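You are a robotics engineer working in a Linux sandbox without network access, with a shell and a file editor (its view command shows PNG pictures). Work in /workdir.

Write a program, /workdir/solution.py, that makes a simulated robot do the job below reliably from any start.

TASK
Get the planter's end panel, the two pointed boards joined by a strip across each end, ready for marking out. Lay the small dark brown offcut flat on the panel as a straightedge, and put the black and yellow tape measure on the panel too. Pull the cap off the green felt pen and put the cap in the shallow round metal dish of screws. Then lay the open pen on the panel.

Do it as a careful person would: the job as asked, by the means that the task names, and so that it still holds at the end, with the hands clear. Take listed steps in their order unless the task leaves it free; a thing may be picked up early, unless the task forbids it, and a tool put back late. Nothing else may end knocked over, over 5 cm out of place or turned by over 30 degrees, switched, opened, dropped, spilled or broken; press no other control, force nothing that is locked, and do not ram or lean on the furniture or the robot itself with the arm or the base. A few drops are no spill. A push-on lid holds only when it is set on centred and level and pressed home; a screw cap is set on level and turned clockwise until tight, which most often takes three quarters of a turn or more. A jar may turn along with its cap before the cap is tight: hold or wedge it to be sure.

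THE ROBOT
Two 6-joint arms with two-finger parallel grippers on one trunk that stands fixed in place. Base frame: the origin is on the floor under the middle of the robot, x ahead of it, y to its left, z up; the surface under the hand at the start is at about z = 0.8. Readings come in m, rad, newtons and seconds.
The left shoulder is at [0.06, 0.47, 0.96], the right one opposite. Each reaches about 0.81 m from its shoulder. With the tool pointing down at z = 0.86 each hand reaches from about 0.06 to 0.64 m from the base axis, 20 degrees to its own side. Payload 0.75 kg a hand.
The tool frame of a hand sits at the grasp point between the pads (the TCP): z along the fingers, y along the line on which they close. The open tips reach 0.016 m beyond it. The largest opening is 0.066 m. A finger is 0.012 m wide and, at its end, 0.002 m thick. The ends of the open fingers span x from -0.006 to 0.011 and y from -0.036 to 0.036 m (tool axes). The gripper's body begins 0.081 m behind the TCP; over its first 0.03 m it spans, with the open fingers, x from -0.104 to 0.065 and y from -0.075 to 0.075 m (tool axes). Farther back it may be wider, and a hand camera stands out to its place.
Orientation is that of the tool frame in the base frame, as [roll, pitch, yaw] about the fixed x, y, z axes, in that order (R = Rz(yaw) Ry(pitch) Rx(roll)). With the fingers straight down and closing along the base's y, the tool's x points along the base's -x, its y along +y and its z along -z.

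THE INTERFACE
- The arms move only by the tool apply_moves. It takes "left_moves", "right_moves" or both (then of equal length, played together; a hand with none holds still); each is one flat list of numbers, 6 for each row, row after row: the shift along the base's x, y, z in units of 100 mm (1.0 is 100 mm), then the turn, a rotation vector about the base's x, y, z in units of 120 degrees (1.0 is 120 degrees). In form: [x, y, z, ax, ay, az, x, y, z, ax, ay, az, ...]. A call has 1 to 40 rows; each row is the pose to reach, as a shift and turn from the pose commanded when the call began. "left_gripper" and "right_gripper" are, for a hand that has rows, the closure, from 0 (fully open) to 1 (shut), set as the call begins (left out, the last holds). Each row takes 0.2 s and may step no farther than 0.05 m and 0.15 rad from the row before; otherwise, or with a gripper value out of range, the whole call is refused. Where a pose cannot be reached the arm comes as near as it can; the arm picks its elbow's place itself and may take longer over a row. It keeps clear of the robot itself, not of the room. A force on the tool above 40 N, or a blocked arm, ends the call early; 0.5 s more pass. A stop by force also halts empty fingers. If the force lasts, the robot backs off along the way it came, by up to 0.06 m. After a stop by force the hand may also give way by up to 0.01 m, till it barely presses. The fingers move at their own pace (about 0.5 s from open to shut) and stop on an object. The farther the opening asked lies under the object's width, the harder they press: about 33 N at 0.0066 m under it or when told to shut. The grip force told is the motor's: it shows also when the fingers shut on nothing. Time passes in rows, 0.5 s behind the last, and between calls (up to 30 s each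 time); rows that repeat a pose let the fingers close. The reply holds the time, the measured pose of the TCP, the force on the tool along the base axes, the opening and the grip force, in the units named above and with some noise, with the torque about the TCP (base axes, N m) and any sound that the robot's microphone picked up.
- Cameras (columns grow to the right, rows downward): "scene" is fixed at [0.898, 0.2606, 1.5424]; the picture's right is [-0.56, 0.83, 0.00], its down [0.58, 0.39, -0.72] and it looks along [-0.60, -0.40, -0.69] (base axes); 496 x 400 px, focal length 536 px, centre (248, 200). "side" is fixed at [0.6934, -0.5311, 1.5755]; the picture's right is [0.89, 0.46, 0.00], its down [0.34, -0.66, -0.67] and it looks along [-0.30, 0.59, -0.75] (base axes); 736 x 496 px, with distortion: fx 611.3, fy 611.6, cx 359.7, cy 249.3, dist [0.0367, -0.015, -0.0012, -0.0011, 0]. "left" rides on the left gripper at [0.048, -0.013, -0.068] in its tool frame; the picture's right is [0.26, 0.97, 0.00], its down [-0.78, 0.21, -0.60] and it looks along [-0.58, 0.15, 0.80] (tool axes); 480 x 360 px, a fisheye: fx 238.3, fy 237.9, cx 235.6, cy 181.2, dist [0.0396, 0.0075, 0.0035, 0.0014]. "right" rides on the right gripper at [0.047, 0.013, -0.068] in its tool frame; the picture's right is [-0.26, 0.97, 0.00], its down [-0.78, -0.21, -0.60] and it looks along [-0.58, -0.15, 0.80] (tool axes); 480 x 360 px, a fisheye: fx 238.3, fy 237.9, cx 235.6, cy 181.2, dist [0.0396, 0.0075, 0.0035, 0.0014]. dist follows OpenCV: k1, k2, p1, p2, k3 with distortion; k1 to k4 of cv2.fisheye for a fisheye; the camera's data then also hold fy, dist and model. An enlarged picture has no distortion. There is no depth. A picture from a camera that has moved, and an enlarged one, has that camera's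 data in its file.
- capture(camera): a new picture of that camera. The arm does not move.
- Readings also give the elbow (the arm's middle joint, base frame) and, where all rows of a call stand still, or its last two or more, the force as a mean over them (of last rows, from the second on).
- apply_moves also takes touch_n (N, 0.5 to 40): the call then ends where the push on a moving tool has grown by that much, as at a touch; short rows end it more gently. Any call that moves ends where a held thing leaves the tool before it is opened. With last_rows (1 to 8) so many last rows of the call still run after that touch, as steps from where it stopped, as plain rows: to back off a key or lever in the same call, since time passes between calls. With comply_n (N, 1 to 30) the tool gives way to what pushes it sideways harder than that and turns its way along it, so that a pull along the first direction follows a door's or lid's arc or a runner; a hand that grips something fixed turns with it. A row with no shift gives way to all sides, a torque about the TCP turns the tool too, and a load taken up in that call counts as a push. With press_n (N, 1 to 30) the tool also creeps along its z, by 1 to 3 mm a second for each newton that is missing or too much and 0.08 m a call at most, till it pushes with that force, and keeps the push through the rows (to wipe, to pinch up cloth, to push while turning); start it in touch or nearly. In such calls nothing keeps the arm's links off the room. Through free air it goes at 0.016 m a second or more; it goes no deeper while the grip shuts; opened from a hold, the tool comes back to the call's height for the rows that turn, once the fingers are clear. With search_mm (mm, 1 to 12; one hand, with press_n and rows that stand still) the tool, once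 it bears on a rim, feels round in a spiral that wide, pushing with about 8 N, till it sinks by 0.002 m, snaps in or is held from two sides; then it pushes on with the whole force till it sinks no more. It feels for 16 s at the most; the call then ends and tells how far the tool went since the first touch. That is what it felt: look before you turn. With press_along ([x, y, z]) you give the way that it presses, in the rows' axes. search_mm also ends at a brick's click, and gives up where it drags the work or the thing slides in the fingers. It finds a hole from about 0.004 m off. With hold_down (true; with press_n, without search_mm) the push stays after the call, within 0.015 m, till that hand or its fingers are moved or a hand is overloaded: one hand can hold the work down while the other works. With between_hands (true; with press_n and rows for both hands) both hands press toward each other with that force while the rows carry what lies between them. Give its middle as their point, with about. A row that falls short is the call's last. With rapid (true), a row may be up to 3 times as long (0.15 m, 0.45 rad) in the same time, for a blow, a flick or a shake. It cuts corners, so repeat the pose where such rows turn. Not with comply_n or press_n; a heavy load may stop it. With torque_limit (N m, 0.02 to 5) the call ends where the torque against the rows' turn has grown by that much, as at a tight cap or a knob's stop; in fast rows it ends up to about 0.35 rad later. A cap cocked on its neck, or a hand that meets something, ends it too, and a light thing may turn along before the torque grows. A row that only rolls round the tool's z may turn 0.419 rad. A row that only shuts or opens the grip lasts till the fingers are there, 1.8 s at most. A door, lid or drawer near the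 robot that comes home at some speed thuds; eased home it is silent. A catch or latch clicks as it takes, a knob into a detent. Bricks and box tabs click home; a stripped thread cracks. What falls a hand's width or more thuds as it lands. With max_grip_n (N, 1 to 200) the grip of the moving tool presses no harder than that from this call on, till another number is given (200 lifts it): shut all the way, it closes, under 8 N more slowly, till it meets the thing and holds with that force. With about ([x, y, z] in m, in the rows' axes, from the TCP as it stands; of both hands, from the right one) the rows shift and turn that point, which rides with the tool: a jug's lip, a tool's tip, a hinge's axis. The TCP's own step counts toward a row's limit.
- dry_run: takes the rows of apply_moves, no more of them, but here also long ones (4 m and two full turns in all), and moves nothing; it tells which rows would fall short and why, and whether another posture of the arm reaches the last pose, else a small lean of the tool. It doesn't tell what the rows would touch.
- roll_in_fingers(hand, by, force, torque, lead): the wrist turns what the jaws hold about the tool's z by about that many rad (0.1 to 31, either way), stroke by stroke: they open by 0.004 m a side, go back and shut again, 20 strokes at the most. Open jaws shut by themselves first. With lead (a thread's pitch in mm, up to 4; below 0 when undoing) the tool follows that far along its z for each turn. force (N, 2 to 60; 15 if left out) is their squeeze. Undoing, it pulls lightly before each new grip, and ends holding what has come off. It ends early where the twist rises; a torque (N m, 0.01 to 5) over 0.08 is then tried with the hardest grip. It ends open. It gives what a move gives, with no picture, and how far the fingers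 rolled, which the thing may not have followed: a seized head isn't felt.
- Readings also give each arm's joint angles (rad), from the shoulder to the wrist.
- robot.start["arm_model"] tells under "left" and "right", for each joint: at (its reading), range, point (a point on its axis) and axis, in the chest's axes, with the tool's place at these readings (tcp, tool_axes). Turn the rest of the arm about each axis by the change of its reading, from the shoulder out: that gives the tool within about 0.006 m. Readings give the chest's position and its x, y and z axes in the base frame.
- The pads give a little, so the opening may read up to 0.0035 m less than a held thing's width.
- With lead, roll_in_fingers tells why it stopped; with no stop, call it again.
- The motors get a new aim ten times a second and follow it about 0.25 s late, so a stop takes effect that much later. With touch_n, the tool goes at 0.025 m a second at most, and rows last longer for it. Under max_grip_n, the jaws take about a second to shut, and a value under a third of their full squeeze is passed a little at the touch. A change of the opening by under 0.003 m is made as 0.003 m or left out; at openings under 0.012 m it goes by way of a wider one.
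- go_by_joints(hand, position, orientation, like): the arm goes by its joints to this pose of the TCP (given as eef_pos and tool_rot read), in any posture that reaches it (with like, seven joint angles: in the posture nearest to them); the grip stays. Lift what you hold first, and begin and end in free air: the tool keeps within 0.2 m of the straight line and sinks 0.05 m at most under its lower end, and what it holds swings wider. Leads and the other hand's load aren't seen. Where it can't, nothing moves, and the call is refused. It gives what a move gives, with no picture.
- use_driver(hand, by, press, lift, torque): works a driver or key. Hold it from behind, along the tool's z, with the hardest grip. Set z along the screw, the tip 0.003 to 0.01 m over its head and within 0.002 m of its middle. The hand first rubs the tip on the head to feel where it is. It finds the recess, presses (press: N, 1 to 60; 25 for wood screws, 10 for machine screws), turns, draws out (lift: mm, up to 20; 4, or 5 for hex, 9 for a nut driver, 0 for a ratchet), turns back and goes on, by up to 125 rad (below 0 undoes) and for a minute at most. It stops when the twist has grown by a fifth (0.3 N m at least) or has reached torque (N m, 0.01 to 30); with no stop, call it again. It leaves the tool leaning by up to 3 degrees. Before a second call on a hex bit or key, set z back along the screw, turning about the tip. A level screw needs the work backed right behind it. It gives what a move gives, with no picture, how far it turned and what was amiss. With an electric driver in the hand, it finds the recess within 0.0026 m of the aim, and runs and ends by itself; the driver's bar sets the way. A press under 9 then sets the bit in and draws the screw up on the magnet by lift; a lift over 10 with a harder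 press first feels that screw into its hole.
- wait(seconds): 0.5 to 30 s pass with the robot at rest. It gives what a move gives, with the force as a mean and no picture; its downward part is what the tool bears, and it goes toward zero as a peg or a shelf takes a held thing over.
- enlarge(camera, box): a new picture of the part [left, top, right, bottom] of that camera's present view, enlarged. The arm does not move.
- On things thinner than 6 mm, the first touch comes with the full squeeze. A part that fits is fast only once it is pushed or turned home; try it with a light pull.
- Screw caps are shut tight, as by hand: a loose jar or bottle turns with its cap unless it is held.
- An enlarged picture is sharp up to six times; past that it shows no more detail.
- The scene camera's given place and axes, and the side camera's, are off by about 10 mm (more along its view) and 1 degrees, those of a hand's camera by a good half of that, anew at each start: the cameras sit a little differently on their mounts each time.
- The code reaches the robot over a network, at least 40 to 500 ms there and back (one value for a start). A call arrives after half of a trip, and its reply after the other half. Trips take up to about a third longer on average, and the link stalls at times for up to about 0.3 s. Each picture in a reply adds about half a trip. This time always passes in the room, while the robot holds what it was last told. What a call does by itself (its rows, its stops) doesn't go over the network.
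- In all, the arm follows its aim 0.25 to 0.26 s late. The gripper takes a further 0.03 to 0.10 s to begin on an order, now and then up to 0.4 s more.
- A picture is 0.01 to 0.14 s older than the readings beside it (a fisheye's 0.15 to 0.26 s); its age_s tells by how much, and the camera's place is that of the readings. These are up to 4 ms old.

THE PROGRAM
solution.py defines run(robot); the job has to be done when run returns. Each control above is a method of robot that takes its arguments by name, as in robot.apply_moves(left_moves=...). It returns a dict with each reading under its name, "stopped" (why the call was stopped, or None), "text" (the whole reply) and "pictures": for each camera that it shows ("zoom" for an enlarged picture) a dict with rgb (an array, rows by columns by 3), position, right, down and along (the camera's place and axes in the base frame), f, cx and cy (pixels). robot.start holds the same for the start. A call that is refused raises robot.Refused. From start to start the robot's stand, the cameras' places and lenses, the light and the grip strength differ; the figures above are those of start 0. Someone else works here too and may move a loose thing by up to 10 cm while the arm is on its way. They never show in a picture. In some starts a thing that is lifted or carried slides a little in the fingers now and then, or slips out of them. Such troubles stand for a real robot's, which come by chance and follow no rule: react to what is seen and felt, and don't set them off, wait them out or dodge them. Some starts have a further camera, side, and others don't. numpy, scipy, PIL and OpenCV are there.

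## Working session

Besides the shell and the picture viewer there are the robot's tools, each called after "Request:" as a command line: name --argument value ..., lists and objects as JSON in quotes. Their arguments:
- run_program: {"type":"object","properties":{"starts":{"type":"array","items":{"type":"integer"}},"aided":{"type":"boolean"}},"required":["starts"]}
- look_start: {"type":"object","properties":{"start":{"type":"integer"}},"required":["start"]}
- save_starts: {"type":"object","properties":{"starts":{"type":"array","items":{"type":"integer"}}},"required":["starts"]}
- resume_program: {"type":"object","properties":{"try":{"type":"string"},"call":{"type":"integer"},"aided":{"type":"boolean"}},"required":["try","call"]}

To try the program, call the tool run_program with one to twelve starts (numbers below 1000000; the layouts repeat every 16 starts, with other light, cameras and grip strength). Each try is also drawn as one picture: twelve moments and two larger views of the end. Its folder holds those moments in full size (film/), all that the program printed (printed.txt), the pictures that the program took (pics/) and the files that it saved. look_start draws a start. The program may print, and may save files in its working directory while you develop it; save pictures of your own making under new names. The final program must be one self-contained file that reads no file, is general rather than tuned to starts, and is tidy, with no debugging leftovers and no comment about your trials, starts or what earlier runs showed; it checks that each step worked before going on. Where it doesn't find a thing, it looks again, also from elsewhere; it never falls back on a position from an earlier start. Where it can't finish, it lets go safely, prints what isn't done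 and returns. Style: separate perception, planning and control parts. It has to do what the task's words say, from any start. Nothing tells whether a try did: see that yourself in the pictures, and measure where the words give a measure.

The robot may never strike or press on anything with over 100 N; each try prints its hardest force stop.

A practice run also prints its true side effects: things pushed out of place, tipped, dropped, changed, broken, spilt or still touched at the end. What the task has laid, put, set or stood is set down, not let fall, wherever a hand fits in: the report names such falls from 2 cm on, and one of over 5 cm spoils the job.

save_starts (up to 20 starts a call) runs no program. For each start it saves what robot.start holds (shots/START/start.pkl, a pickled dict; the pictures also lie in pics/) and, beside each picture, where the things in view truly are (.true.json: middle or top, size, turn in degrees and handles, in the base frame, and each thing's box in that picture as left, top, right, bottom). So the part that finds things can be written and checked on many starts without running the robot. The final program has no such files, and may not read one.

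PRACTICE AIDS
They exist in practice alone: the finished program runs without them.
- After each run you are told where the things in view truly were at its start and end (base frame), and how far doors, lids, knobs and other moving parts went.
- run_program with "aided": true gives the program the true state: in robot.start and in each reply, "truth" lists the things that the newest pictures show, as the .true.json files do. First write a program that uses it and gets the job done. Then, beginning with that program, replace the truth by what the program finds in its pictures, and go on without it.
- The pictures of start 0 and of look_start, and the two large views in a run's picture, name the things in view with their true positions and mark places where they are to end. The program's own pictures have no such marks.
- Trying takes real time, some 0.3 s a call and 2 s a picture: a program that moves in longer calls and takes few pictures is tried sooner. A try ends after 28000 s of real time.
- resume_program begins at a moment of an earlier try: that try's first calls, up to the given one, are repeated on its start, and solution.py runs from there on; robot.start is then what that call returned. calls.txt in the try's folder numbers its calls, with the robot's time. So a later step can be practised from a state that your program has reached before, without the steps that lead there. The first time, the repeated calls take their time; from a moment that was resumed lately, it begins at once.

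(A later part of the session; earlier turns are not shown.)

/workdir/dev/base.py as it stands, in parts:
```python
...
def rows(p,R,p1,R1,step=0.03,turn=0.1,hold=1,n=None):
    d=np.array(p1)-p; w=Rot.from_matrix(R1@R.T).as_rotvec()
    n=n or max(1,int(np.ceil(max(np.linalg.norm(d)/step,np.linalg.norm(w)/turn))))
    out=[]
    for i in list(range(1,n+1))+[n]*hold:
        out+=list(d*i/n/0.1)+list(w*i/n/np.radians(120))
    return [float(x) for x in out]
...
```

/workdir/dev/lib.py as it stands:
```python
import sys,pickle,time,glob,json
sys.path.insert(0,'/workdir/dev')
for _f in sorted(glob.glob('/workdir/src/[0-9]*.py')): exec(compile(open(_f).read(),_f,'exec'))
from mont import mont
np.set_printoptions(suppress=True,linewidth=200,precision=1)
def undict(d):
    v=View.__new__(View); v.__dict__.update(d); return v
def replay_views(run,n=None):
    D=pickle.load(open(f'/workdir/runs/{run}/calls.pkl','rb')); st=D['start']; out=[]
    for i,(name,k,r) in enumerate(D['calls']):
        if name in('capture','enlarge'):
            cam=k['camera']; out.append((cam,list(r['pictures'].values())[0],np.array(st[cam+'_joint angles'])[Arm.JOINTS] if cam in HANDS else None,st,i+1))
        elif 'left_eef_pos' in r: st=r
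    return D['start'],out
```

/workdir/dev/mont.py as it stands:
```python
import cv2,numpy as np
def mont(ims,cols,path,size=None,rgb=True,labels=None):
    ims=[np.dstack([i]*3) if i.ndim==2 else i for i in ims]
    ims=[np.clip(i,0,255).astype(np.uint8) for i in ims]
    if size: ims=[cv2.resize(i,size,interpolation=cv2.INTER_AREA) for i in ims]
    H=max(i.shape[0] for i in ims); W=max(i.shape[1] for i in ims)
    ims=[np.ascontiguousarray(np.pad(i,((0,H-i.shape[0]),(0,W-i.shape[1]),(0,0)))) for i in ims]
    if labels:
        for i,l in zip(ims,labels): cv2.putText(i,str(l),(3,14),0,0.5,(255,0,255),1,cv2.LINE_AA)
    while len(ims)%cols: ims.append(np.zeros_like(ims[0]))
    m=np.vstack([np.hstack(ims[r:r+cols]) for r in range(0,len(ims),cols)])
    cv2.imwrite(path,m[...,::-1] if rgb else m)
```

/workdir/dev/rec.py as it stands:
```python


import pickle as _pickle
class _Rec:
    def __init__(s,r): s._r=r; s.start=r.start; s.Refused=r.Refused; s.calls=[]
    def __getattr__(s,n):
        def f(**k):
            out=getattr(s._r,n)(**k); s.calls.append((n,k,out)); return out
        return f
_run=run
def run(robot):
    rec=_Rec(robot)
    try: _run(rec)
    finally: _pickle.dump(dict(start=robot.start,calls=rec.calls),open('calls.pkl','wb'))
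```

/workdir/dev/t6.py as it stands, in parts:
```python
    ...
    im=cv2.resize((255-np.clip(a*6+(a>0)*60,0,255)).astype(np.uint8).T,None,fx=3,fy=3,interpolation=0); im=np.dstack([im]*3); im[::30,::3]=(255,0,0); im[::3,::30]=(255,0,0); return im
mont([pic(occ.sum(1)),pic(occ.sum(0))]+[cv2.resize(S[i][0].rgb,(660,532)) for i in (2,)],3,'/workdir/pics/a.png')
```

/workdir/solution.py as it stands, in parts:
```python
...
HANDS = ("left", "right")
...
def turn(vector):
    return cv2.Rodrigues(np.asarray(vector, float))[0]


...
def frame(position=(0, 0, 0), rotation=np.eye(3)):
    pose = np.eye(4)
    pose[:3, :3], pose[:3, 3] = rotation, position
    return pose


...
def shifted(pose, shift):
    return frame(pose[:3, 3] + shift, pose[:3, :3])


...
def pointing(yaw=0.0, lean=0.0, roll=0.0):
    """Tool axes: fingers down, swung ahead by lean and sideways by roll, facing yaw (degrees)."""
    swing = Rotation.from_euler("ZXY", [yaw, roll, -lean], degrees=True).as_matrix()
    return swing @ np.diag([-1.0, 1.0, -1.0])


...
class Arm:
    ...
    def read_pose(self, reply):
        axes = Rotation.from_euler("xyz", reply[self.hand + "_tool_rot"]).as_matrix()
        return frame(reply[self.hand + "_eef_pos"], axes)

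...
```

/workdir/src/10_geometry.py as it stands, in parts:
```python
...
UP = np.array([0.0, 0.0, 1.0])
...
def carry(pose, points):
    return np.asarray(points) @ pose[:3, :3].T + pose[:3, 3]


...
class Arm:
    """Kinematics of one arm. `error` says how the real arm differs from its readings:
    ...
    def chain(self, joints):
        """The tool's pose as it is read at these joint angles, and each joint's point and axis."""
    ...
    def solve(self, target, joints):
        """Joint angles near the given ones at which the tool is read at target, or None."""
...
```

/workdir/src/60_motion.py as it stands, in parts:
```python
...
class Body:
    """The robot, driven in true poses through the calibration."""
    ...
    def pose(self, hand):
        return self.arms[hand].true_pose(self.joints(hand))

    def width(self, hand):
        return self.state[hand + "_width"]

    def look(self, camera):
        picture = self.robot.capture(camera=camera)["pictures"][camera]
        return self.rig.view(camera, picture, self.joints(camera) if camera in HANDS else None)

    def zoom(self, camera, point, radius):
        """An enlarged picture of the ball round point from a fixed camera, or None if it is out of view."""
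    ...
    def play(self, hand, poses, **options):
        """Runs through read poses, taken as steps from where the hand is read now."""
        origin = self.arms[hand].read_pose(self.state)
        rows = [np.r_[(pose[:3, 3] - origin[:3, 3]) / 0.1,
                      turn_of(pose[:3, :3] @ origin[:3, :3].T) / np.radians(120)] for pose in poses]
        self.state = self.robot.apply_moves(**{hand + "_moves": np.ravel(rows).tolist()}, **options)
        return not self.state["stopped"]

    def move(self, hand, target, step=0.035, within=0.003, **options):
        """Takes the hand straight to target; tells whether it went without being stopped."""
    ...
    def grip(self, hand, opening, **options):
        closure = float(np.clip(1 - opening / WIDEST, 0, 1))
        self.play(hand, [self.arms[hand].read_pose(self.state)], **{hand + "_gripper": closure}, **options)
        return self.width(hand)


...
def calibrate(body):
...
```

```bash
cd /workdir && python3 - <<'E'
s=open('src/60_motion.py').read()
s=s.replace('''    def look(self, camera):
        picture''','''    def rest(self, seconds=0.5):
        self.state = self.robot.wait(seconds=seconds)

    def look(self, camera):
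        if camera in HANDS:
            self.rest(0.7)
        picture''')
s=s.replace("for pose in poses]\n        self.state","for pose in poses + poses[-1:]]\n        self.state")
open('src/60_motion.py','w').write(s)
E
cat > dev/probe2.py <<'E'
def run(robot):
    import pickle,sys
    sys.stdout=open('log.txt','w',buffering=1)
    np.set_printoptions(suppress=True,linewidth=200,precision=1)
    body=Body(robot); print('miss',calibrate(body)*1000,len(body.rig.ties),body.state['time_s'])
    T={t['name']:t for t in robot.start['truth']}
    o=np.array(T['dark offcut']['centre'])-[0.5,0.1,0.81]
    def rep(h,tag):
        print(tag,h,body.pose(h)[:3,3]*1000,body.state[h+'_ft_force'],body.width(h),body.state[h+'_grip_force'],body.state['stopped'],body.state['time_s'])
    def go(h,p,*a,**k):
        body.move(h,frame(np.array(p)+o,pointing(*a)),**k); rep(h,str(p))
    def shots(p,r=0.09,hands=()):
        for c in body.rig.fixed: body.zoom(c,np.array(p)+o,r)
        for h in hands: body.look(h)
    def tru(*names):
        r=robot.capture(camera='side')
        for t in r['truth']:
            if t['name'] in names: print('   ',t['name'],np.array(t['centre'])*1000-o*1000,t['yaw'],t['tilt'])
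    L,R='left','right'
    go(L,[0.5,0.125,0.90],-90,25); body.look(L)
    go(L,[0.5,0.105,0.85],-90,25); body.look(L)
    go(L,[0.5,0.1,0.82],-90,25,step=0.01,within=0.002); body.look(L)
    body.grip(L,0); rep(L,'grip')
    go(L,[0.5,0.1,0.875],-90,25,step=0.015); shots([0.5,0.1,0.86],hands=[L]); tru('dark offcut')
    go(L,[0.445,-0.015,0.875],0,25,step=0.02); shots([0.445,-0.015,0.86],hands=[L]); tru('dark offcut')
    go(L,[0.445,-0.015,0.838],0,25,step=0.008,within=0.002)
    body.grip(L,0.066); go(L,[0.42,-0.015,0.92],0,25); body.look(L); tru('dark offcut')
    go(L,[0.36,0.2,0.95],0,25)
    go(R,[0.42,-0.25,0.93],0,28); body.look(R)
    go(R,[0.435,-0.25,0.885],0,28); body.look(R)
    go(R,[0.44,-0.25,0.836],0,28,step=0.01,within=0.002); body.look(R)
    body.grip(R,0); rep(R,'grip')
    go(R,[0.44,-0.25,0.88],0,28,step=0.015); shots([0.44,-0.25,0.87],hands=[R]); tru('tape measure')
    go(R,[0.53,-0.13,0.88],0,28,step=0.02); tru('tape measure')
    go(R,[0.53,-0.13,0.853],0,28,step=0.008,within=0.002)
    body.grip(R,0.06); go(R,[0.5,-0.13,0.93],0,28); body.look(R); tru('tape measure')
    go(R,[0.36,-0.15,0.95],0,28)
    go(L,[0.27,0.142,0.88],0,25); body.look(L); shots([0.31,0.142,0.805])
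    body.grip(L,0.04)
    go(L,[0.258,0.142,0.835],0,25); body.look(L)
    go(L,[0.257,0.142,0.809],0,25,step=0.008,within=0.002); body.look(L)
    body.grip(L,0); rep(L,'grip'); shots([0.29,0.142,0.805],0.06,[L]); tru('felt pen','pen cap')
    go(L,[0.27,0.142,0.835],0,25,step=0.01); tru('felt pen','pen cap')
    go(L,[0.36,0.2,0.845],0,25,step=0.02)
    go(L,[0.36,0.16,0.86],-90,25,step=0.02); tru('felt pen','pen cap'); shots([0.36,0.11,0.86],hands=[L])
    axis=pointing(-90,25)@np.array([-np.cos(np.radians(25)),0,np.sin(np.radians(25))]); print(axis)
    roll=turn([0,-np.radians(25),0])
    body.move(L,frame(np.array([0.36,0.16,0.86])+o,roll@pointing(-90,25)),step=0.02); rep(L,'rolled'); tru('felt pen','pen cap')
    body.grip(R,0.04)
    go(R,[0.36,0.0,0.92],90,35); body.look(R)
    go(R,[0.36,0.045,0.885],90,35); shots([0.36,0.11,0.86],hands=[R,L])
    go(R,[0.36,0.062,0.864],90,35,step=0.008,within=0.002); shots([0.36,0.11,0.87],0.13,hands=[R,L])
    body.grip(R,0); rep(R,'grip'); rep(L,'');tru('felt pen','pen cap')
    for i in range(10):
        body.play(L,[shifted(body.arms[L].read_pose(body.state),[0,0.005,0])]); rep(L,'pull'); rep(R,'    ')
    tru('felt pen','pen cap'); shots([0.36,0.13,0.86],hands=[R,L])
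    go(L,[0.475,0.2735,0.86],0,25,step=0.02); shots([0.48,0.25,0.82],0.07,[L]); tru('pen cap')
    go(L,[0.475,0.2735,0.818],0,25,step=0.008,within=0.002); shots([0.48,0.25,0.82],0.07); tru('pen cap')
    body.grip(L,0.018); go(L,[0.46,0.2735,0.87],0,25,step=0.015); body.grip(L,0.066); go(L,[0.48,0.25,0.92],0,10); shots([0.48,0.25,0.82],0.07,[L]); tru('pen cap')
    go(L,[0.36,0.4,1.0],0,10)
    go(R,[0.36,0.062,0.895],90,35,step=0.02); go(R,[0.425,-0.078,0.895],0,35,step=0.02); shots([0.46,-0.078,0.88],hands=[R]); tru('felt pen')
    go(R,[0.425,-0.078,0.836],0,35,step=0.008,within=0.002); tru('felt pen')
    body.grip(R,0.02); go(R,[0.41,-0.078,0.92],0,35,step=0.015); body.grip(R,0.066); body.look(R)
    go(R,[0.33,-0.4,1.0],0,10); shots([0.48,-0.07,0.83],0.14)
E
cat src/10* src/20* src/60* dev/probe2.py dev/rec.py > solution.py
```

```text
(no output)
```

Request:
run_program --starts '[0,13]' --aided true

```text
start 0: the program ran to its end; ended at 301 s after 245 calls; force stops 0; side effects: none; picture: runs/006_start0/film.png
truly, at the start (base frame, m): dark offcut middle [0.5, 0.1, 0.81], turned -90.0 degrees; planter end panel middle [0.52, -0.07, 0.819], turned 0.0 degrees; tape measure middle [0.44, -0.25, 0.827], turned 0.0 degrees; felt pen middle [0.32, 0.142, 0.804], turned -91.0 degrees; tape lock middle [0.478, -0.25, 0.833], slid to -0.0 (shut 0.0, open 0.008); tape hook middle [0.45, -0.25, 0.806], slid to -0.0 (shut 0.0, open 0.056); pen cap middle [0.261, 0.142, 0.805], turned -91.0 degrees; wood screw middle [0.455, 0.249, 0.807], turned -12.0 degrees; wood screw middle [0.474, 0.249, 0.807], turned -12.0 degrees; wood screw middle [0.467, 0.251, 0.807], turned 168.0 degrees; screw dish middle [0.48, 0.25, 0.808], turned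 -90.0 degrees; wood screw middle [0.493, 0.249, 0.807], turned -12.0 degrees; wood screw middle [0.486, 0.251, 0.807], turned 168.0 degrees; wood chip middle [0.628, -0.222, 0.801], turned -30.0 degrees; wood screw middle [0.505, 0.251, 0.807], turned 168.0 degrees; brown screw box left flap middle [0.648, 0.164, 0.91], turned to 6.0 degrees (shut 0.0, open 110.0)
truly, at the end (base frame, m): dark offcut middle [0.441, -0.015, 0.829], turned -1.0 degrees; planter end panel middle [0.52, -0.07, 0.819], turned 0.0 degrees; tape measure middle [0.532, -0.13, 0.845], turned 0.0 degrees; felt pen middle [0.452, -0.08, 0.822], turned 90.0 degrees; pen cap middle [0.463, 0.278, 0.809], turned -88.0 degrees; wood screw middle [0.443, 0.257, 0.807], turned -178.0 degrees; wood screw middle [0.436, 0.254, 0.807], turned -10.0 degrees; screw dish middle [0.46, 0.257, 0.808], turned -88.0 degrees; wood screw middle [0.467, 0.248, 0.807], turned 172.0 degrees; wood screw middle [0.485, 0.257, 0.807], turned 169.0 degrees; wood screw middle [0.473, 0.256, 0.807], turned -10.0 degrees; wood screw middle [0.455, 0.241, 0.807], turned -10.0 degrees; wood chip middle [0.619, 0.367, 0.801], turned 25.0 degrees; tape hook middle [0.541, -0.13, 0.825], slid to -0.0 (shut 0.0, open 0.056); brown screw box left flap middle [0.648, 0.164, 0.91], turned to 6.0 degrees (shut 0.0, open 110.0); tape lock middle [0.57, -0.131, 0.852], slid to -0.0 (shut 0.0, open 0.008)
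truly, parts that move: tape lock slides from 0 (shut) to 8 (open) mm: -0 at the start, -0 to -0 on the way, -0 at the end; tape hook slides from 0 (shut) to 56 (open) mm: -0 at the start, -0 to -0 on the way, -0 at the end; brown screw box left flap turns from 0 (shut) to 110 (open) degrees: 6 at the start, 6 to 6 on the way, 6 at the end; brown screw box lid turns from 0 (shut) to 170 (open) degrees: 177.2 at the start, 177.2 to 177.2 on the way, 177.2 at the end; brown screw box lock tab turns from -89 (shut) to 110 (open) degrees: 22 at the start, 22 to 22 on the way, 22 at the end

start 13: the program ran to its end; ended at 308 s after 251 calls; force stops 0; side effects: none; picture: runs/006_start13/film.png
truly, at the start (base frame, m): dark offcut middle [0.55, 0.15, 0.81], turned -90.0 degrees; planter end panel middle [0.57, -0.02, 0.819], turned 0.0 degrees; tape measure middle [0.49, -0.2, 0.827], turned 0.0 degrees; felt pen middle [0.37, 0.192, 0.804], turned -91.0 degrees; tape lock middle [0.528, -0.2, 0.833], slid to -0.0 (shut 0.0, open 0.008); pen cap middle [0.311, 0.192, 0.805], turned -91.0 degrees
truly, at the end (base frame, m): dark offcut middle [0.499, 0.035, 0.829], turned 0.0 degrees; planter end panel middle [0.57, -0.02, 0.819], turned 0.0 degrees; tape measure middle [0.581, -0.078, 0.845], turned 0.0 degrees; felt pen middle [0.515, -0.03, 0.822], turned 90.0 degrees; pen cap middle [0.504, 0.329, 0.809], turned -89.0 degrees; wood screw middle [0.489, 0.305, 0.807], turned 168.0 degrees; wood screw middle [0.478, 0.304, 0.807], turned -11.0 degrees; wood screw middle [0.496, 0.304, 0.807], turned -8.0 degrees; screw dish middle [0.502, 0.305, 0.808], turned -89.0 degrees; wood screw middle [0.509, 0.296, 0.807], turned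 171.0 degrees; wood screw middle [0.527, 0.306, 0.807], turned 168.0 degrees; wood screw middle [0.515, 0.304, 0.807], turned -11.0 degrees; wood chip middle [0.669, 0.417, 0.801], turned 25.0 degrees; brown screw box left flap middle [0.698, 0.214, 0.91], turned to 6.0 degrees (shut 0.0, open 110.0); tape hook middle [0.59, -0.078, 0.825], slid to -0.0 (shut 0.0, open 0.056); tape lock middle [0.619, -0.078, 0.852], slid to -0.0 (shut 0.0, open 0.008)
truly, parts that move: tape lock slides from 0 (shut) to 8 (open) mm: -0 at the start, -0 to -0 on the way, -0 at the end; brown screw box left flap turns from 0 (shut) to 110 (open) degrees: 6 at the start, 6 to 6 on the way, 6 at the end; brown screw box lock tab turns from -89 (shut) to 110 (open) degrees: 22 at the start, 22 to 22 on the way, 22 at the end; brown screw box lid turns from 0 (shut) to 170 (open) degrees: 177.2 at the start, 177.2 to 177.2 on the way, 177.2 at the end; tape hook slides from 0 (shut) to 56 (open) mm: -0 at the start, -0 to -0 on the way, -0 at the end
```

```bash
cd /workdir && cut -c1-140 runs/006_start0/log.txt | sed 's/None//' | tail -n +1; head -1 runs/006_start13/log.txt;  grep -E "^    [a-z]|^grip" runs/006_start13/log.txt
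```

```text
miss 0.42618236801956366 76 86.7
[0.5, 0.125, 0.9] left [500.  125.4 899. ] [-17.5, 11.1, -0.1] 0.0659 0.1  95.7
[0.5, 0.105, 0.85] left [499.8 106.2 850.7] [-14.9, 11.2, 3.5] 0.0659 0.2  98.4
[0.5, 0.1, 0.82] left [499.2  99.2 819. ] [5.1, -2.8, 6.9] 0.0659 0.0  102.8
grip left [499.2  99.2 818.9] [-4.7, 3.2, 3.8] 0.0489 33.2  105.5
[0.5, 0.1, 0.875] left [501.7  99.2 874.6] [11.6, -6.6, -6.5] 0.0489 33.0  108.3
    dark offcut [499. 100. 868.] -90.0 0
[0.445, -0.015, 0.875] left [444.  -15.6 875.9] [10.1, -18.2, -4.5] 0.0489 32.6  116.8
    dark offcut [441. -15. 861.] 0.0 2
[0.445, -0.015, 0.838] left [446.3 -16.1 843.6] [-2.4, -0.5, 16.0] 0.0489 32.8  125.2
[0.42, -0.015, 0.92] left [420.4  -8.8 872.5] [12.5, -22.9, -5.1] 0.0659 0.0  128.5
    dark offcut [441. -15. 829.] -1.0 0
[0.36, 0.2, 0.95] left [359.1 201.3 948.8] [-7.7, 10.3, -2.1] 0.0659 0.0  135.8
[0.42, -0.25, 0.93] right [ 419.3 -250.3  931.1] [-9.6, -8.2, 0.1] 0.0659 0.1  140.1
[0.435, -0.25, 0.885] right [ 436.6 -250.3  885.8] [1.8, -0.2, 3.5] 0.0659 0.1  143.8
[0.44, -0.25, 0.836] right [ 440.  -249.2  835.9] [1.0, 2.2, 5.1] 0.0659 0.0  147.5
grip right [ 440.2 -249.9  835.5] [-1.9, -0.4, 5.4] 0.0334 32.6  150.7
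[0.44, -0.25, 0.88] right [ 438.6 -249.9  878.8] [0.3, -1.6, -9.8] 0.0334 33.4  153.4
    tape measure [ 440. -249.  871.] 0.0 0
[0.53, -0.13, 0.88] right [ 530.1 -130.3  879.7] [3.7, 3.3, 2.6] 0.0334 32.3  160.3
    tape measure [ 531. -130.  871.] 0.0 0
[0.53, -0.13, 0.853] right [ 530.7 -130.6  854. ] [2.1, 2.4, 5.1] 0.0334 32.9  163.3
[0.5, -0.13, 0.93] right [ 499.7 -128.9  929.2] [8.7, 7.7, -4.1] 0.0605 0.0  168.0
    tape measure [ 532. -130.  845.] 0.0 0
[0.36, -0.15, 0.95] right [ 360.4 -151.4  951. ] [-6.7, -11.8, -2.4] 0.0605 0.0  174.8
[0.27, 0.142, 0.88] left [269.7 141.2 880.3] [0.8, -1.8, 6.9] 0.0659 0.1  177.6
[0.258, 0.142, 0.835] left [258.3 141.7 835.3] [1.0, -2.9, 6.0] 0.0399 0.0  181.9
[0.257, 0.142, 0.809] left [257.4 142.3 808.8] [1.7, -2.4, 6.2] 0.0399 0.0  186.2
grip left [256.4 143.6 807.6] [-0.7, 4.6, 3.9] 0.008 33.1  188.9
    felt pen [319. 143. 804.] -91.0 90
    pen cap [261. 144. 805.] -90.0 89
[0.27, 0.142, 0.835] left [270.3 141.6 835.3] [-0.8, 0.5, -10.3] 0.008 32.7  193.8
    felt pen [333. 141. 832.] -90.0 89
    pen cap [275. 142. 833.] -91.0 89
[0.36, 0.2, 0.845] left [359.5 200.8 846.1] [-0.6, -0.9, -7.3] 0.008 32.9  196.2
[0.36, 0.16, 0.86] left [360.1 159.3 860.1] [2.9, -1.1, 4.5] 0.008 32.9  202.7
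    felt pen [356.  94. 856.] 180.0 89
    pen cap [357. 153. 857.] 180.0 89
[ 0. -1. -0.]
rolled left [359.4 160.3 858.6] [9.8, -10.0, -6.3] 0.008 33.1  207.5
    felt pen [357.  95. 855.] 180.0 89
    pen cap [357. 154. 856.] 180.0 89
[0.36, 0.0, 0.92] right [361.2  -0.2 918.3] [-7.2, -10.5, -0.2] 0.0403 0.0  214.6
[0.36, 0.045, 0.885] right [359.6  44.9 887.1] [-10.6, -15.0, 1.0] 0.0403 0.0  217.5
[0.36, 0.062, 0.864] right [360.6  63.2 864.9] [-11.6, -16.4, 1.1] 0.0403 0.1  223.7
grip right [360.1  64.1 865.1] [-3.7, -5.9, 2.9] 0.0067 33.4  228.4
 left [358.6 160.4 861.1] [4.5, -2.7, -5.6] 0.008 32.8  228.4
    felt pen [358.  95. 858.] -179.0 89
    pen cap [356. 154. 859.] -179.0 90
pull left [357.8 161.3 861.1] [8.8, -12.4, -6.5] 0.008 33.1  229.6
     right [358.8  65.  865.4] [-6.5, -9.1, 2.4] 0.0065 33.5  229.6
pull left [355.8 163.  861.6] [8.8, -14.8, -7.4] 0.008 33.1  230.6
     right [356.5  66.8 865.9] [-7.4, -7.0, 2.3] 0.0065 32.9  230.6
pull left [358.9 171.7 862. ] [8.2, -9.9, -8.2] 0.008 32.8  231.7
     right [359.3  65.5 865.5] [-6.6, -7.7, 1.2] 0.0065 32.9  231.7
pull left [358.7 176.7 861.9] [7.3, -11.2, -6.3] 0.008 32.7  232.7
     right [359.4  65.5 865.4] [-5.5, -7.4, 2.6] 0.0065 32.9  232.7
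pull left [357.9 181.3 861.2] [9.3, -10.2, -5.6] 0.008 32.8  233.7
     right [359.4  65.5 865.3] [-6.1, -7.3, 2.1] 0.0065 33.0  233.7
pull left [357.5 186.1 861.5] [9.1, -10.2, -6.1] 0.008 33.5  234.7
     right [359.4  65.5 865.2] [-5.6, -6.3, 2.7] 0.0065 32.8  234.7
pull left [358.4 190.8 862.4] [8.4, -10.5, -7.3] 0.008 33.0  235.7
     right [359.5  65.5 865.1] [-5.3, -5.7, 1.7] 0.0065 32.6  235.7
pull left [359.2 195.8 862.8] [8.3, -10.8, -6.0] 0.008 32.9  236.8
     right [359.6  65.5 865. ] [-5.4, -5.1, 2.5] 0.0065 32.7  236.8
pull left [358.9 201.2 862.5] [7.7, -10.5, -6.8] 0.008 33.2  237.8
     right [359.4  65.3 864.8] [-4.2, -5.6, 1.7] 0.0065 32.7  237.8
pull left [359.5 205.9 862.6] [9.2, -11.2, -6.2] 0.008 33.6  238.8
     right [359.5  65.3 864.7] [-4.4, -5.3, 2.3] 0.0065 33.2  238.8
    felt pen [357.  97. 858.] -179.0 89
    pen cap [357. 199. 860.] -180.0 90
[0.475, 0.2735, 0.86] left [474.9 273.7 859.6] [-10.6, 7.4, 0.6] 0.008 33.1  248.4
    pen cap [480. 273. 857.] -88.0 89
[0.475, 0.2735, 0.818] left [477.4 272.9 822.2] [5.2, 2.7, 16.6] 0.008 33.1  256.7
    pen cap [481. 272. 820.] -89.0 89
[0.46, 0.2735, 0.87] left [459.8 273.8 868.7] [-0.6, -1.2, -10.7] 0.0178 0.2  262.9
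[0.48, 0.25, 0.92] left [480.7 250.6 921.7] [-9.2, 4.7, 0.3] 0.0655 0.1  266.8
    pen cap [463. 278. 809.] -88.0 90
[0.36, 0.4, 1.0] left [ 360.1  400.1 1001.5] [11.9, -4.1, 0.7] 0.0655 0.0  272.3
[0.36, 0.062, 0.895] right [360.2  62.3 894. ] [-1.2, -1.2, -7.7] 0.0065 33.1  274.7
[0.425, -0.078, 0.895] right [426.  -78.3 894.6] [0.5, 2.4, 3.1] 0.0065 33.3  281.2
    felt pen [454. -79. 885.] 90.0 90
[0.425, -0.078, 0.836] right [423.7 -78.  836.1] [0.0, 1.4, 6.0] 0.0065 33.2  287.1
    felt pen [452. -78. 828.] 90.0 90
[0.41, -0.078, 0.92] right [410.4 -76.6 920.2] [0.0, -1.1, -9.0] 0.0195 0.1  292.1
[0.33, -0.4, 1.0] right [ 330.2 -401.6 1001.2] [7.7, 0.9, 4.9] 0.0657 0.1  300.7
miss 0.42818674961840975 77 86.5
grip left [548.6 150.4 820.1] [-9.6, 4.5, 3.9] 0.0488 31.5 None 105.1
    dark offcut [503.  98. 866.] -90.0 0
    dark offcut [449. -13. 864.] 0.0 0
    dark offcut [449. -15. 829.] 0.0 0
grip right [ 489.6 -202.   835.2] [-1.2, 2.3, 6.4] 0.0333 31.9 None 151.7
    tape measure [ 444. -247.  872.] 0.0 0
    tape measure [ 531. -129.  871.] 0.0 0
    tape measure [ 531. -128.  845.] 0.0 0
grip left [307.5 190.7 809.9] [1.8, -1.6, 5.0] 0.0089 32.1 None 191.3
    felt pen [320. 142. 804.] -91.0 90
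    pen cap [261. 143. 804.] -92.0 90
    felt pen [332. 142. 829.] -91.0 90
    pen cap [273. 143. 830.] -91.0 90
    felt pen [362. 101. 853.] 179.0 90
    pen cap [362. 160. 853.] 179.0 90
    felt pen [364. 102. 855.] 180.0 90
    pen cap [363. 160. 855.] 180.0 90
grip right [409.5 111.1 863.3] [-18.0, -24.8, 0.1] 0.0066 31.9 None 230.9
    felt pen [362. 102. 857.] 179.0 90
    pen cap [362. 160. 857.] 179.0 90
    felt pen [361. 102. 857.] 179.0 90
    pen cap [363. 208. 857.] 179.0 90
    pen cap [479. 276. 855.] -90.0 90
    pen cap [480. 274. 817.] -92.0 91
    pen cap [454. 279. 809.] -89.0 90
    felt pen [465. -78. 883.] 89.0 91
    felt pen [466. -77. 830.] 89.0 90
```

View /workdir/runs/006_start0/film.png

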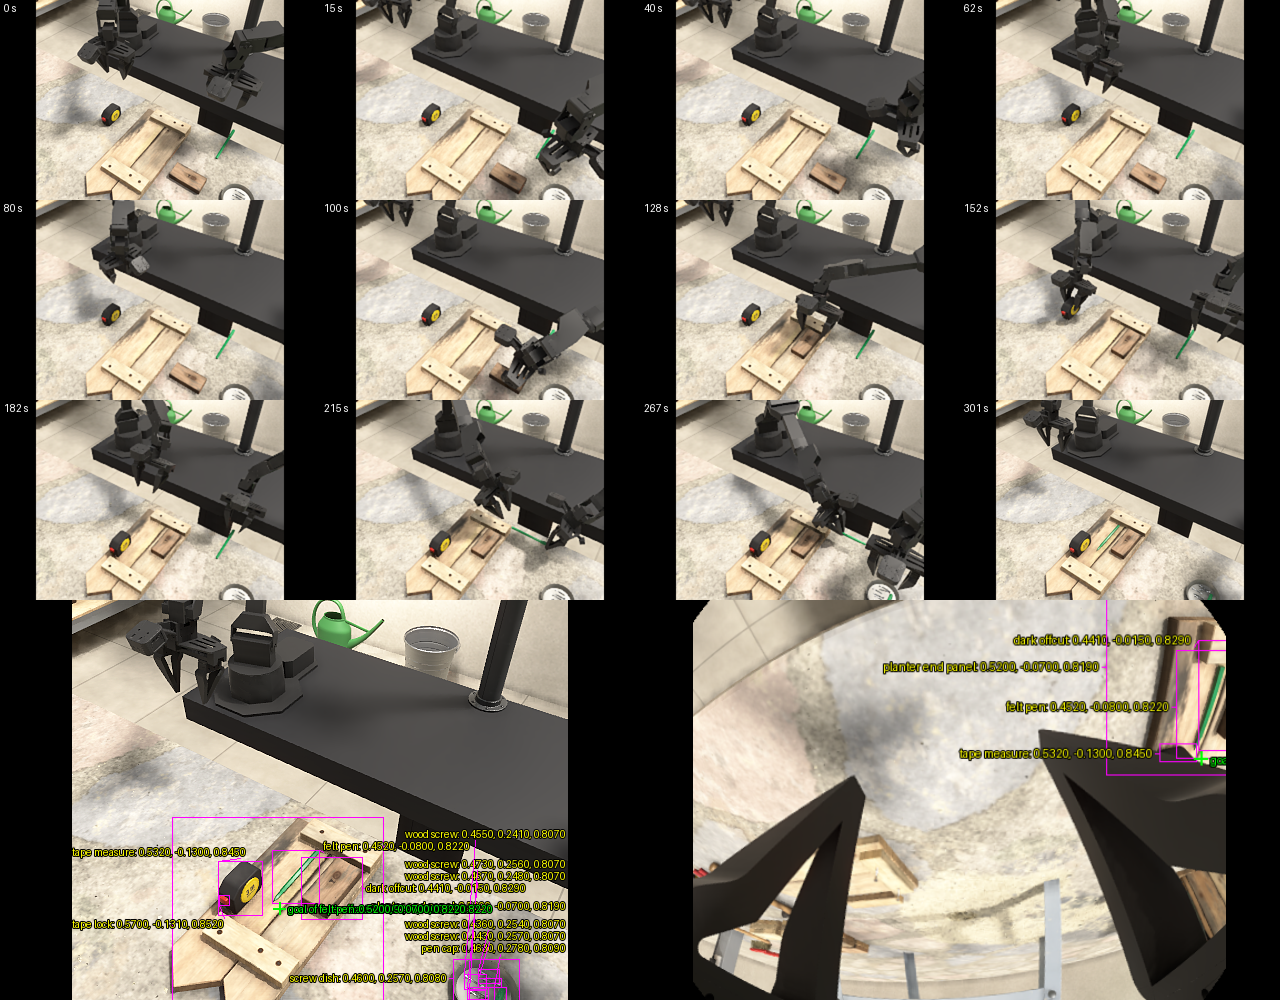

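```bash
cd /workdir/dev && cat > t8.py <<'E'
from lib import *
D=pickle.load(open('/workdir/runs/006_start0/calls.pkl','rb'))
for i,(n,k,r) in enumerate(D['calls']):
    if 125<r.get('time_s',0)<129: print(i,n,np.array(k.get('left_moves',[])).reshape(-1,6).round(2).tolist(),[l for l in r['text'].split('\n') if not l.startswith(('right','chest'))])
s,V=replay_views('006_start0')
print([(j,v[0]) for j,v in enumerate(V)][14:])
ids=[35,37,39,40,41,42,43,44,45,46,48,49,50,51,52,53,54,55,57,58]
mont([V[i][1]['rgb'] for i in ids],5,'/workdir/pics/a.png',(400,300),labels=ids)
E
python3 t8.py
```

```text
73 apply_moves [[-0.01, 0.01, -0.06, 0.0, 0.0, 0.0], [-0.01, 0.01, -0.06, 0.0, 0.0, 0.0]] ['time_s: 125.2', 'left_eef_pos: [0.4429, -0.0201, 0.8449]', 'left_tool_rot: [-3.14, 0.48, -3.133]', 'left_ft_force: [-2.4, -0.5, 16.0]', 'left_ft_torque: [0.6, 0.14, 0.2]', 'left_width: 0.0489', 'left_grip_force: 32.8', 'left_joint angles: [1.035, 0.942, 0.0, 0.85, -0.454, 1.134, 1.192]', 'left_elbow: [0.2019, 0.231, 1.088]', "left joints allow a turn about the tool's z of: [4.189, -1.745]"]
74 apply_moves [[0.0, 0.0, 0.0, 0.0, 0.0, 0.0], [0.0, 0.0, 0.0, 0.0, 0.0, 0.0]] ['time_s: 127.0', 'left_eef_pos: [0.4426, -0.0198, 0.8459]', 'left_tool_rot: [3.14, 0.48, -3.135]', 'left_ft_force: [-10.8, 18.0, -2.1]', 'left_mean force: [-6.52, 11.3, -1.6]', 'left_ft_torque: [-0.23, -0.23, -0.1]', 'left_width: 0.0659', 'left_grip_force: 0.0', 'left_joint angles: [1.037, 0.942, 0.0, 0.846, -0.454, 1.141, 1.192]', 'left_elbow: [0.2011, 0.2309, 1.0879]', "left hand out of reach, approached as far as the arm can: row 1 (row 1: the arm can't take that pose from this posture; short by 0.0 m and 0.052 rad)", "left joints allow a turn about the tool's z of: [4.189, -1.745]"]
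75 apply_moves [[-0.07, 0.0, 0.22, 0.0, 0.0, 0.0], [-0.18, 0.01, 0.53, 0.0, 0.0, 0.0], [-0.26, 0.01, 0.76, 0.0, 0.0, 0.0], [-0.26, 0.01, 0.76, 0.0, 0.0, 0.0]] ['time_s: 128.5', 'left_eef_pos: [0.4173, -0.0126, 0.8739]', 'left_tool_rot: [3.124, 0.473, -3.133]', 'left_ft_force: [12.5, -22.9, -5.1]', 'left_ft_torque: [-0.24, -0.22, -0.14]', 'left_width: 0.0659', 'left_grip_force: 0.0', 'left_joint angles: [1.07, 0.836, 0.0, 0.955, -0.461, 1.173, 1.225]', 'left_elbow: [0.1859, 0.2402, 1.1171]', "left joints allow a turn about the tool's z of: [4.189, -1.745]"]
[(14, 'left'), (15, 'left'), (16, 'left'), (17, 'scene'), (18, 'side'), (19, 'left'), (20, 'side'), (21, 'scene'), (22, 'side'), (23, 'left'), (24, 'side'), (25, 'left'), (26, 'side'), (27, 'right'), (28, 'right'), (29, 'right'), (30, 'scene'), (31, 'side'), (32, 'right'), (33, 'side'), (34, 'side'), (35, 'right'), (36, 'side'), (37, 'left'), (38, 'scene'), (39, 'side'), (40, 'left'), (41, 'left'), (42, 'scene'), (43, 'side'), (44, 'left'), (45, 'side'), (46, 'side'), (47, 'side'), (48, 'scene'), (49, 'side'), (50, 'left'), (51, 'side'), (52, 'right'), (53, 'scene'), (54, 'side'), (55, 'right'), (56, 'left'), (57, 'scene'), (58, 'side'), (59, 'right'), (60, 'left'), (61, 'side'), (62, 'side'), (63, 'scene'), (64, 'side'), (65, 'right'), (66, 'left'), (67, 'scene'), (68, 'side'), (69, 'left'), (70, 'side'), (71, 'scene'), (72, 'side'), (73, 'side'), (74, 'scene'), (75, 'side'), (76, 'left'), (77, 'side'), (78, 'scene'), (79, 'side'), (80, 'right'), (81, 'side'), (82, 'side'), (83, 'right'), (84, 'scene'), (85, 'side')]
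```

View /workdir/pics/a.png

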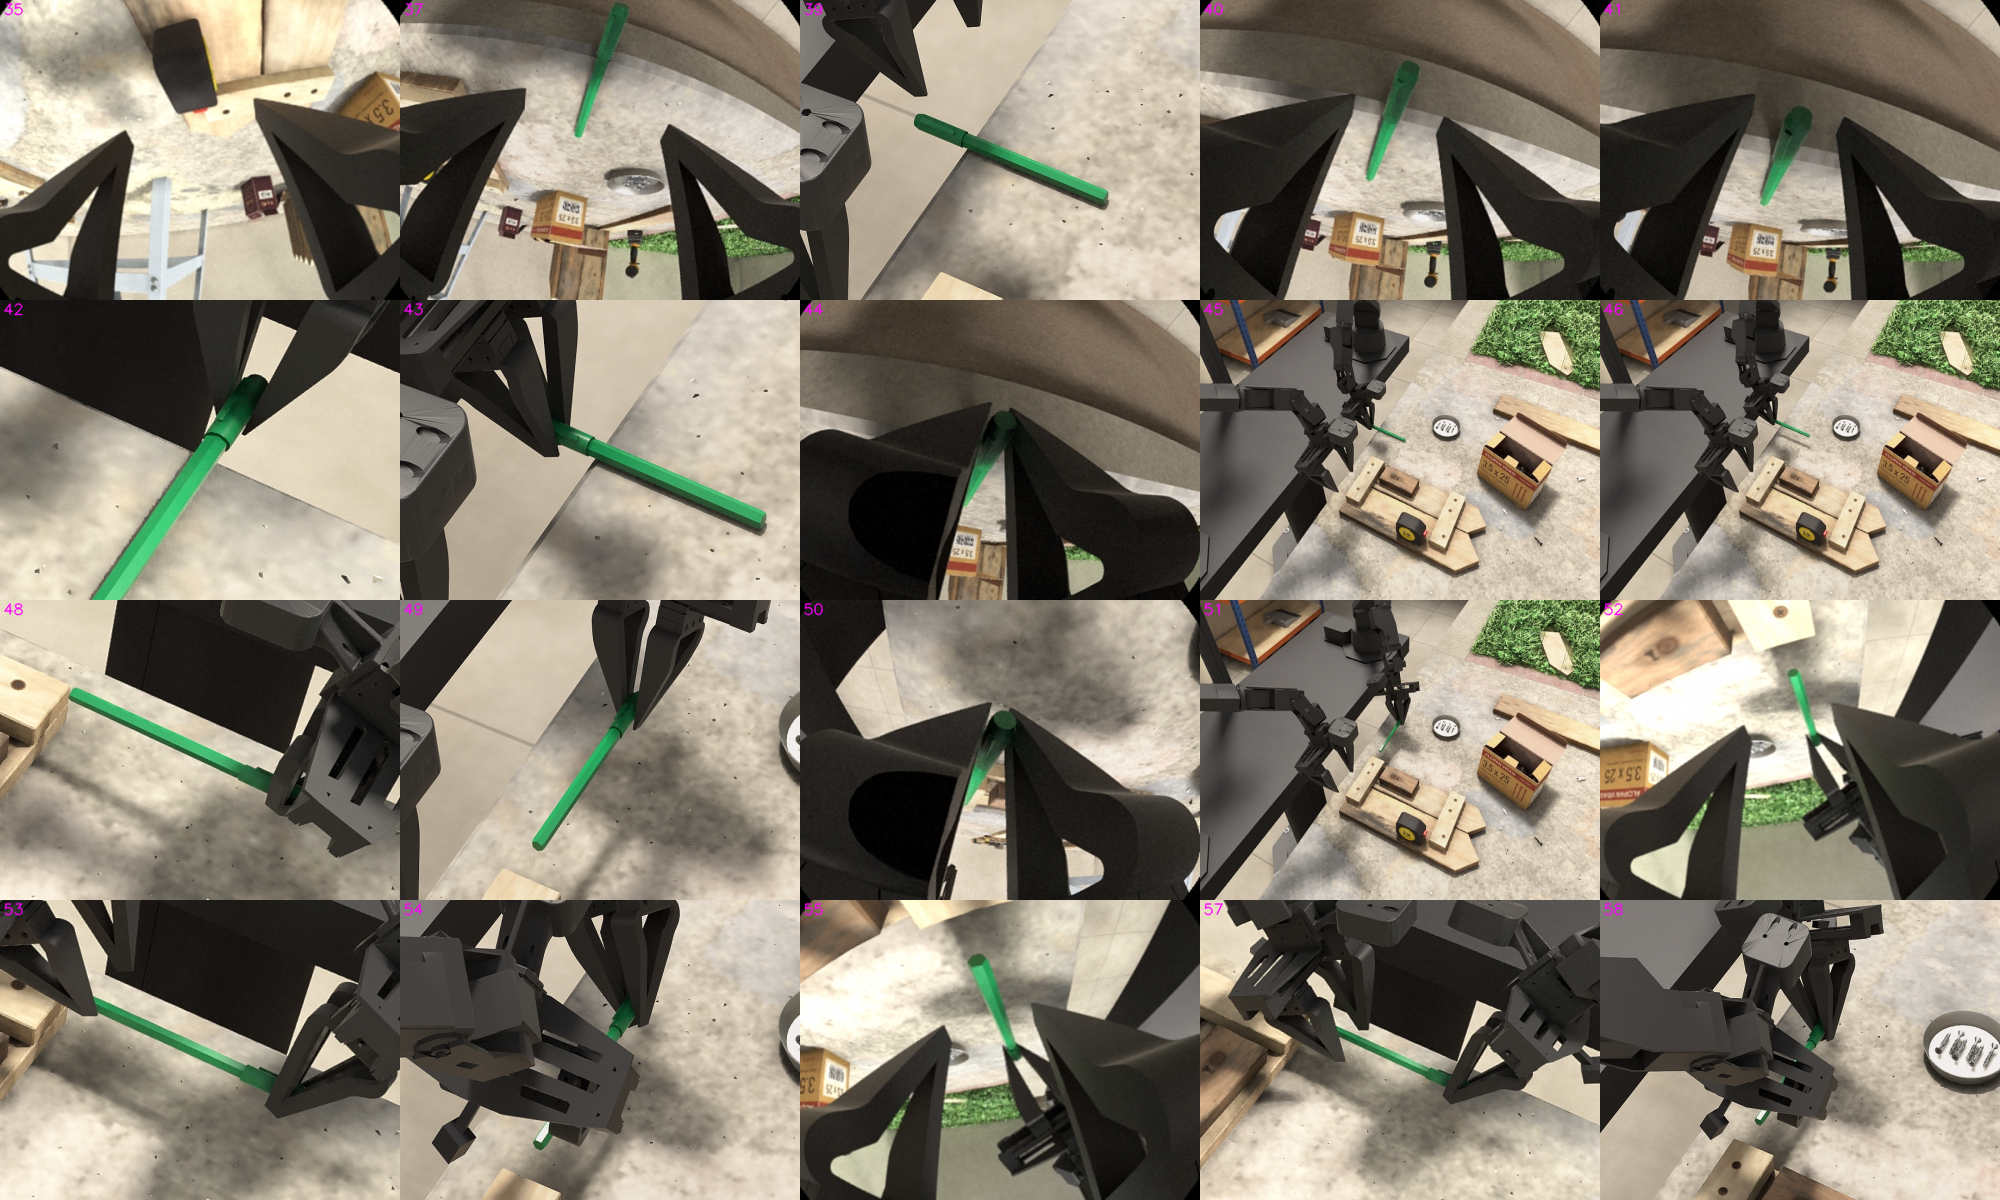

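```bash
cd /workdir/dev && cat > t9.py <<'E'
from lib import *
np.set_printoptions(precision=2)
for run in sys.argv[1:]:
  D=pickle.load(open(f'/workdir/runs/{run}/calls.pkl','rb')); st=D['start']
  for h in HANDS:
    arm=Arm(st,h); cmd=arm.read_pose(st); q=np.array(st[h+'_joint angles'])[Arm.JOINTS]; rows=[]; qc=q.copy()
    for i,(n,k,r) in enumerate(D['calls']):
        if n=='apply_moves' and h+'_moves' in k:
            if r['stopped']: break
            m=np.array(k[h+'_moves']).reshape(-1,6)[-1]; cmd=frame(cmd[:3,3]+m[:3]*0.1,turn(m[3:]*np.radians(120))@cmd[:3,:3])
            q1=arm.solve(arm.read_pose(r),np.array(r[h+'_joint angles'])[Arm.JOINTS]); qc1=arm.solve(cmd,q1)
            if qc1 is None or 'out of reach' in r['text']: print('reach at',i); break
            P,pts,ax=arm.chain(q1); g=np.cross(carry(P,[0,0,-.12])-pts,-UP); g=(g*ax).sum(1)
            rows.append(np.r_[qc1-q1,q1-q,g,(cmd[:3,3]-P[:3,3])*1000]); q=q1
    R=np.array(rows); print(run,h,len(R))
    for j in range(6):
        big=np.abs(R[:,6+j])>0.01; A=np.c_[np.ones(len(R)),np.sign(R[:,6+j]),R[:,12+j]][big]; y=np.degrees(R[big,j])
        if j in(0,5): A=A[:,:2]
        c=np.linalg.lstsq(A,y,rcond=None)[0]; print('  ',j,big.sum(),c,'rms',(y-A@c).std().round(2),'range',np.degrees(R[:,j]).min().round(2),np.degrees(R[:,j]).max().round(2))
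    print('  cart',R[:,18:].min(0),R[:,18:].max(0))
    if h=='left' and run==sys.argv[1]: print(np.c_[np.degrees(R[:,:6]),np.degrees(R[:,6:12]),R[:,18:]][8:40].round(1))
E
python3 t9.py 006_start0 006_start13
```

```text
reach at 74
006_start0 left 24
   0 14 [ 0.34 -0.07] rms 0.32 range -0.43 0.71
   1 19 [ 0.17  1.15 -1.43] rms 0.67 range -2.54 2.94
   2 19 [ 18.78   0.04 -63.11] rms 0.83 range -2.25 1.43
   3 17 [-0.53  0.08 16.82] rms 0.51 range -1.6 1.3
   4 19 [-0.69  0.13  9.54] rms 1.34 range -2.65 1.42
   5 17 [ 0.39 -0.  ] rms 0.41 range -0.48 1.26
  cart [ -1.8   -5.14 -23.58] [ 8.14  3.53 27.55]
[[  0.6  -0.1   0.7  -0.6  -2.2   0.3  35.1  50.9 -32.5  24.2 -30.5 -58.4   1.3  -3.7  -2.2]
 [  0.5  -0.1   0.4  -0.5  -1.7   0.1   1.    6.5  -9.    1.7   2.9  -4.9   1.3  -4.   -1.2]
 [  0.7  -0.2   0.8  -0.6  -2.6   0.1   1.7   6.   -1.3   1.   -4.3  -0.7   1.7  -4.9  -1.7]
 [  0.6   0.    1.   -0.8  -2.4   0.6   0.7   2.9   0.4   1.   -4.2  -1.7   0.4  -2.4  -4.8]
 [  0.5   0.2   0.3  -1.2  -1.6   1.2  -0.    0.    0.8   0.3  -0.6  -0.3   1.3  -1.6  -3.8]
 [  0.5   0.1   0.4  -1.2  -1.7   0.9  -0.    0.   -0.1   0.    0.1   0.2   1.3  -1.6  -3.7]
 [  0.5  -2.4  -0.1  -1.5  -1.6   1.2  -0.   -2.   -2.7  -2.3   7.3   3.7   8.1  -5.1  24.1]
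 [  0.4  -2.5   0.2  -1.   -1.8   0.6   0.1  -2.   -1.5  -0.8   0.4   1.    6.4  -4.3  24.5]
 [ -0.1   0.9  -2.2   0.1   1.1   0.1  25.8  16.5 -34.6 -47.9  20.2 126.2   1.6  -0.9   2.1]
 [ -0.1  -2.   -1.2   0.2   1.1   0.2  -0.7  -2.5  12.9   1.7 -10.6   4.1   3.   -3.   27.6]
 [ -0.2  -1.5  -2.    0.2   1.4  -0.2   0.1  -2.6   0.2   0.2   0.4   0.2   4.   -2.4  26.7]
 [ -0.2   0.2  -0.6   0.1   0.5   0.2  -0.1  -0.    2.8  -0.9  -4.4   1.7   1.7   0.7   0.7]
 [ -0.2   1.6  -2.    0.2   1.4  -0.1  -0.    0.9   1.6  -0.1  -1.3   0.5   2.    0.9  -6.5]
 [ -0.3   2.2  -2.2   0.7   1.3  -0.4   0.2   0.9  -1.3  -0.4   1.1  -0.    1.9   1.4 -12.3]
 [ -0.4   2.6  -2.1   1.1   1.2  -0.5  -0.1   0.2  -0.3   0.1   0.1  -0.2   0.9   2.4 -18. ]
 [ -0.4   2.9  -1.8   1.3   1.   -0.3  -0.1   0.1  -0.2   0.3   0.   -0.2  -0.4   3.5 -23.6]]
006_start0 right 49
   0 20 [ 0.13 -0.06] rms 0.3 range -0.42 0.93
   1 30 [ 1.28  0.9  -3.52] rms 0.5 range -2.11 1.28
   2 31 [-3.69  0.33 11.42] rms 0.62 range -1.58 1.08
   3 31 [-0.42  0.14 27.73] rms 0.39 range -1.64 1.15
   4 28 [-0.1   0.21 -5.66] rms 0.64 range -1.54 0.82
   5 30 [ 0.14 -0.  ] rms 0.47 range -0.96 1.24
  cart [-3.57 -2.45 -7.11] [ 7.44  5.26 26.37]
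006_start13 left 72
   0 33 [-0.05  0.06] rms 0.35 range -0.86 0.6
   1 42 [ 1.34  1.23 -4.34] rms 0.39 range -3.11 2.37
   2 40 [-0.99  0.46  2.47] rms 0.55 range -1.88 0.86
   3 49 [ 0.17 -0.15 48.06] rms 1.29 range -2.97 3.15
   4 38 [ -0.22   0.33 -13.37] rms 0.71 range -2.28 0.85
   5 51 [ 0.03 -0.63] rms 1.48 range -2.89 3.37
  cart [-14.83  -8.07 -24.65] [ 6.7   5.32 30.57]
006_start13 right 54
   0 20 [ 0.29 -0.04] rms 0.23 range -0.18 0.78
   1 33 [ 1.11  1.06 -2.43] rms 0.71 range -2.88 1.54
   2 32 [ 1.48  0.15 -7.04] rms 1.1 range -3.44 1.66
   3 28 [-0.63  0.09 20.56] rms 0.39 range -1.52 0.8
   4 30 [-0.41  0.09 26.9 ] rms 1.11 range -1.96 1.94
   5 30 [ 0.41 -0.08] rms 0.35 range -0.51 1.11
  cart [-2.9  -2.23 -7.32] [ 6.88  6.68 31.47]
```

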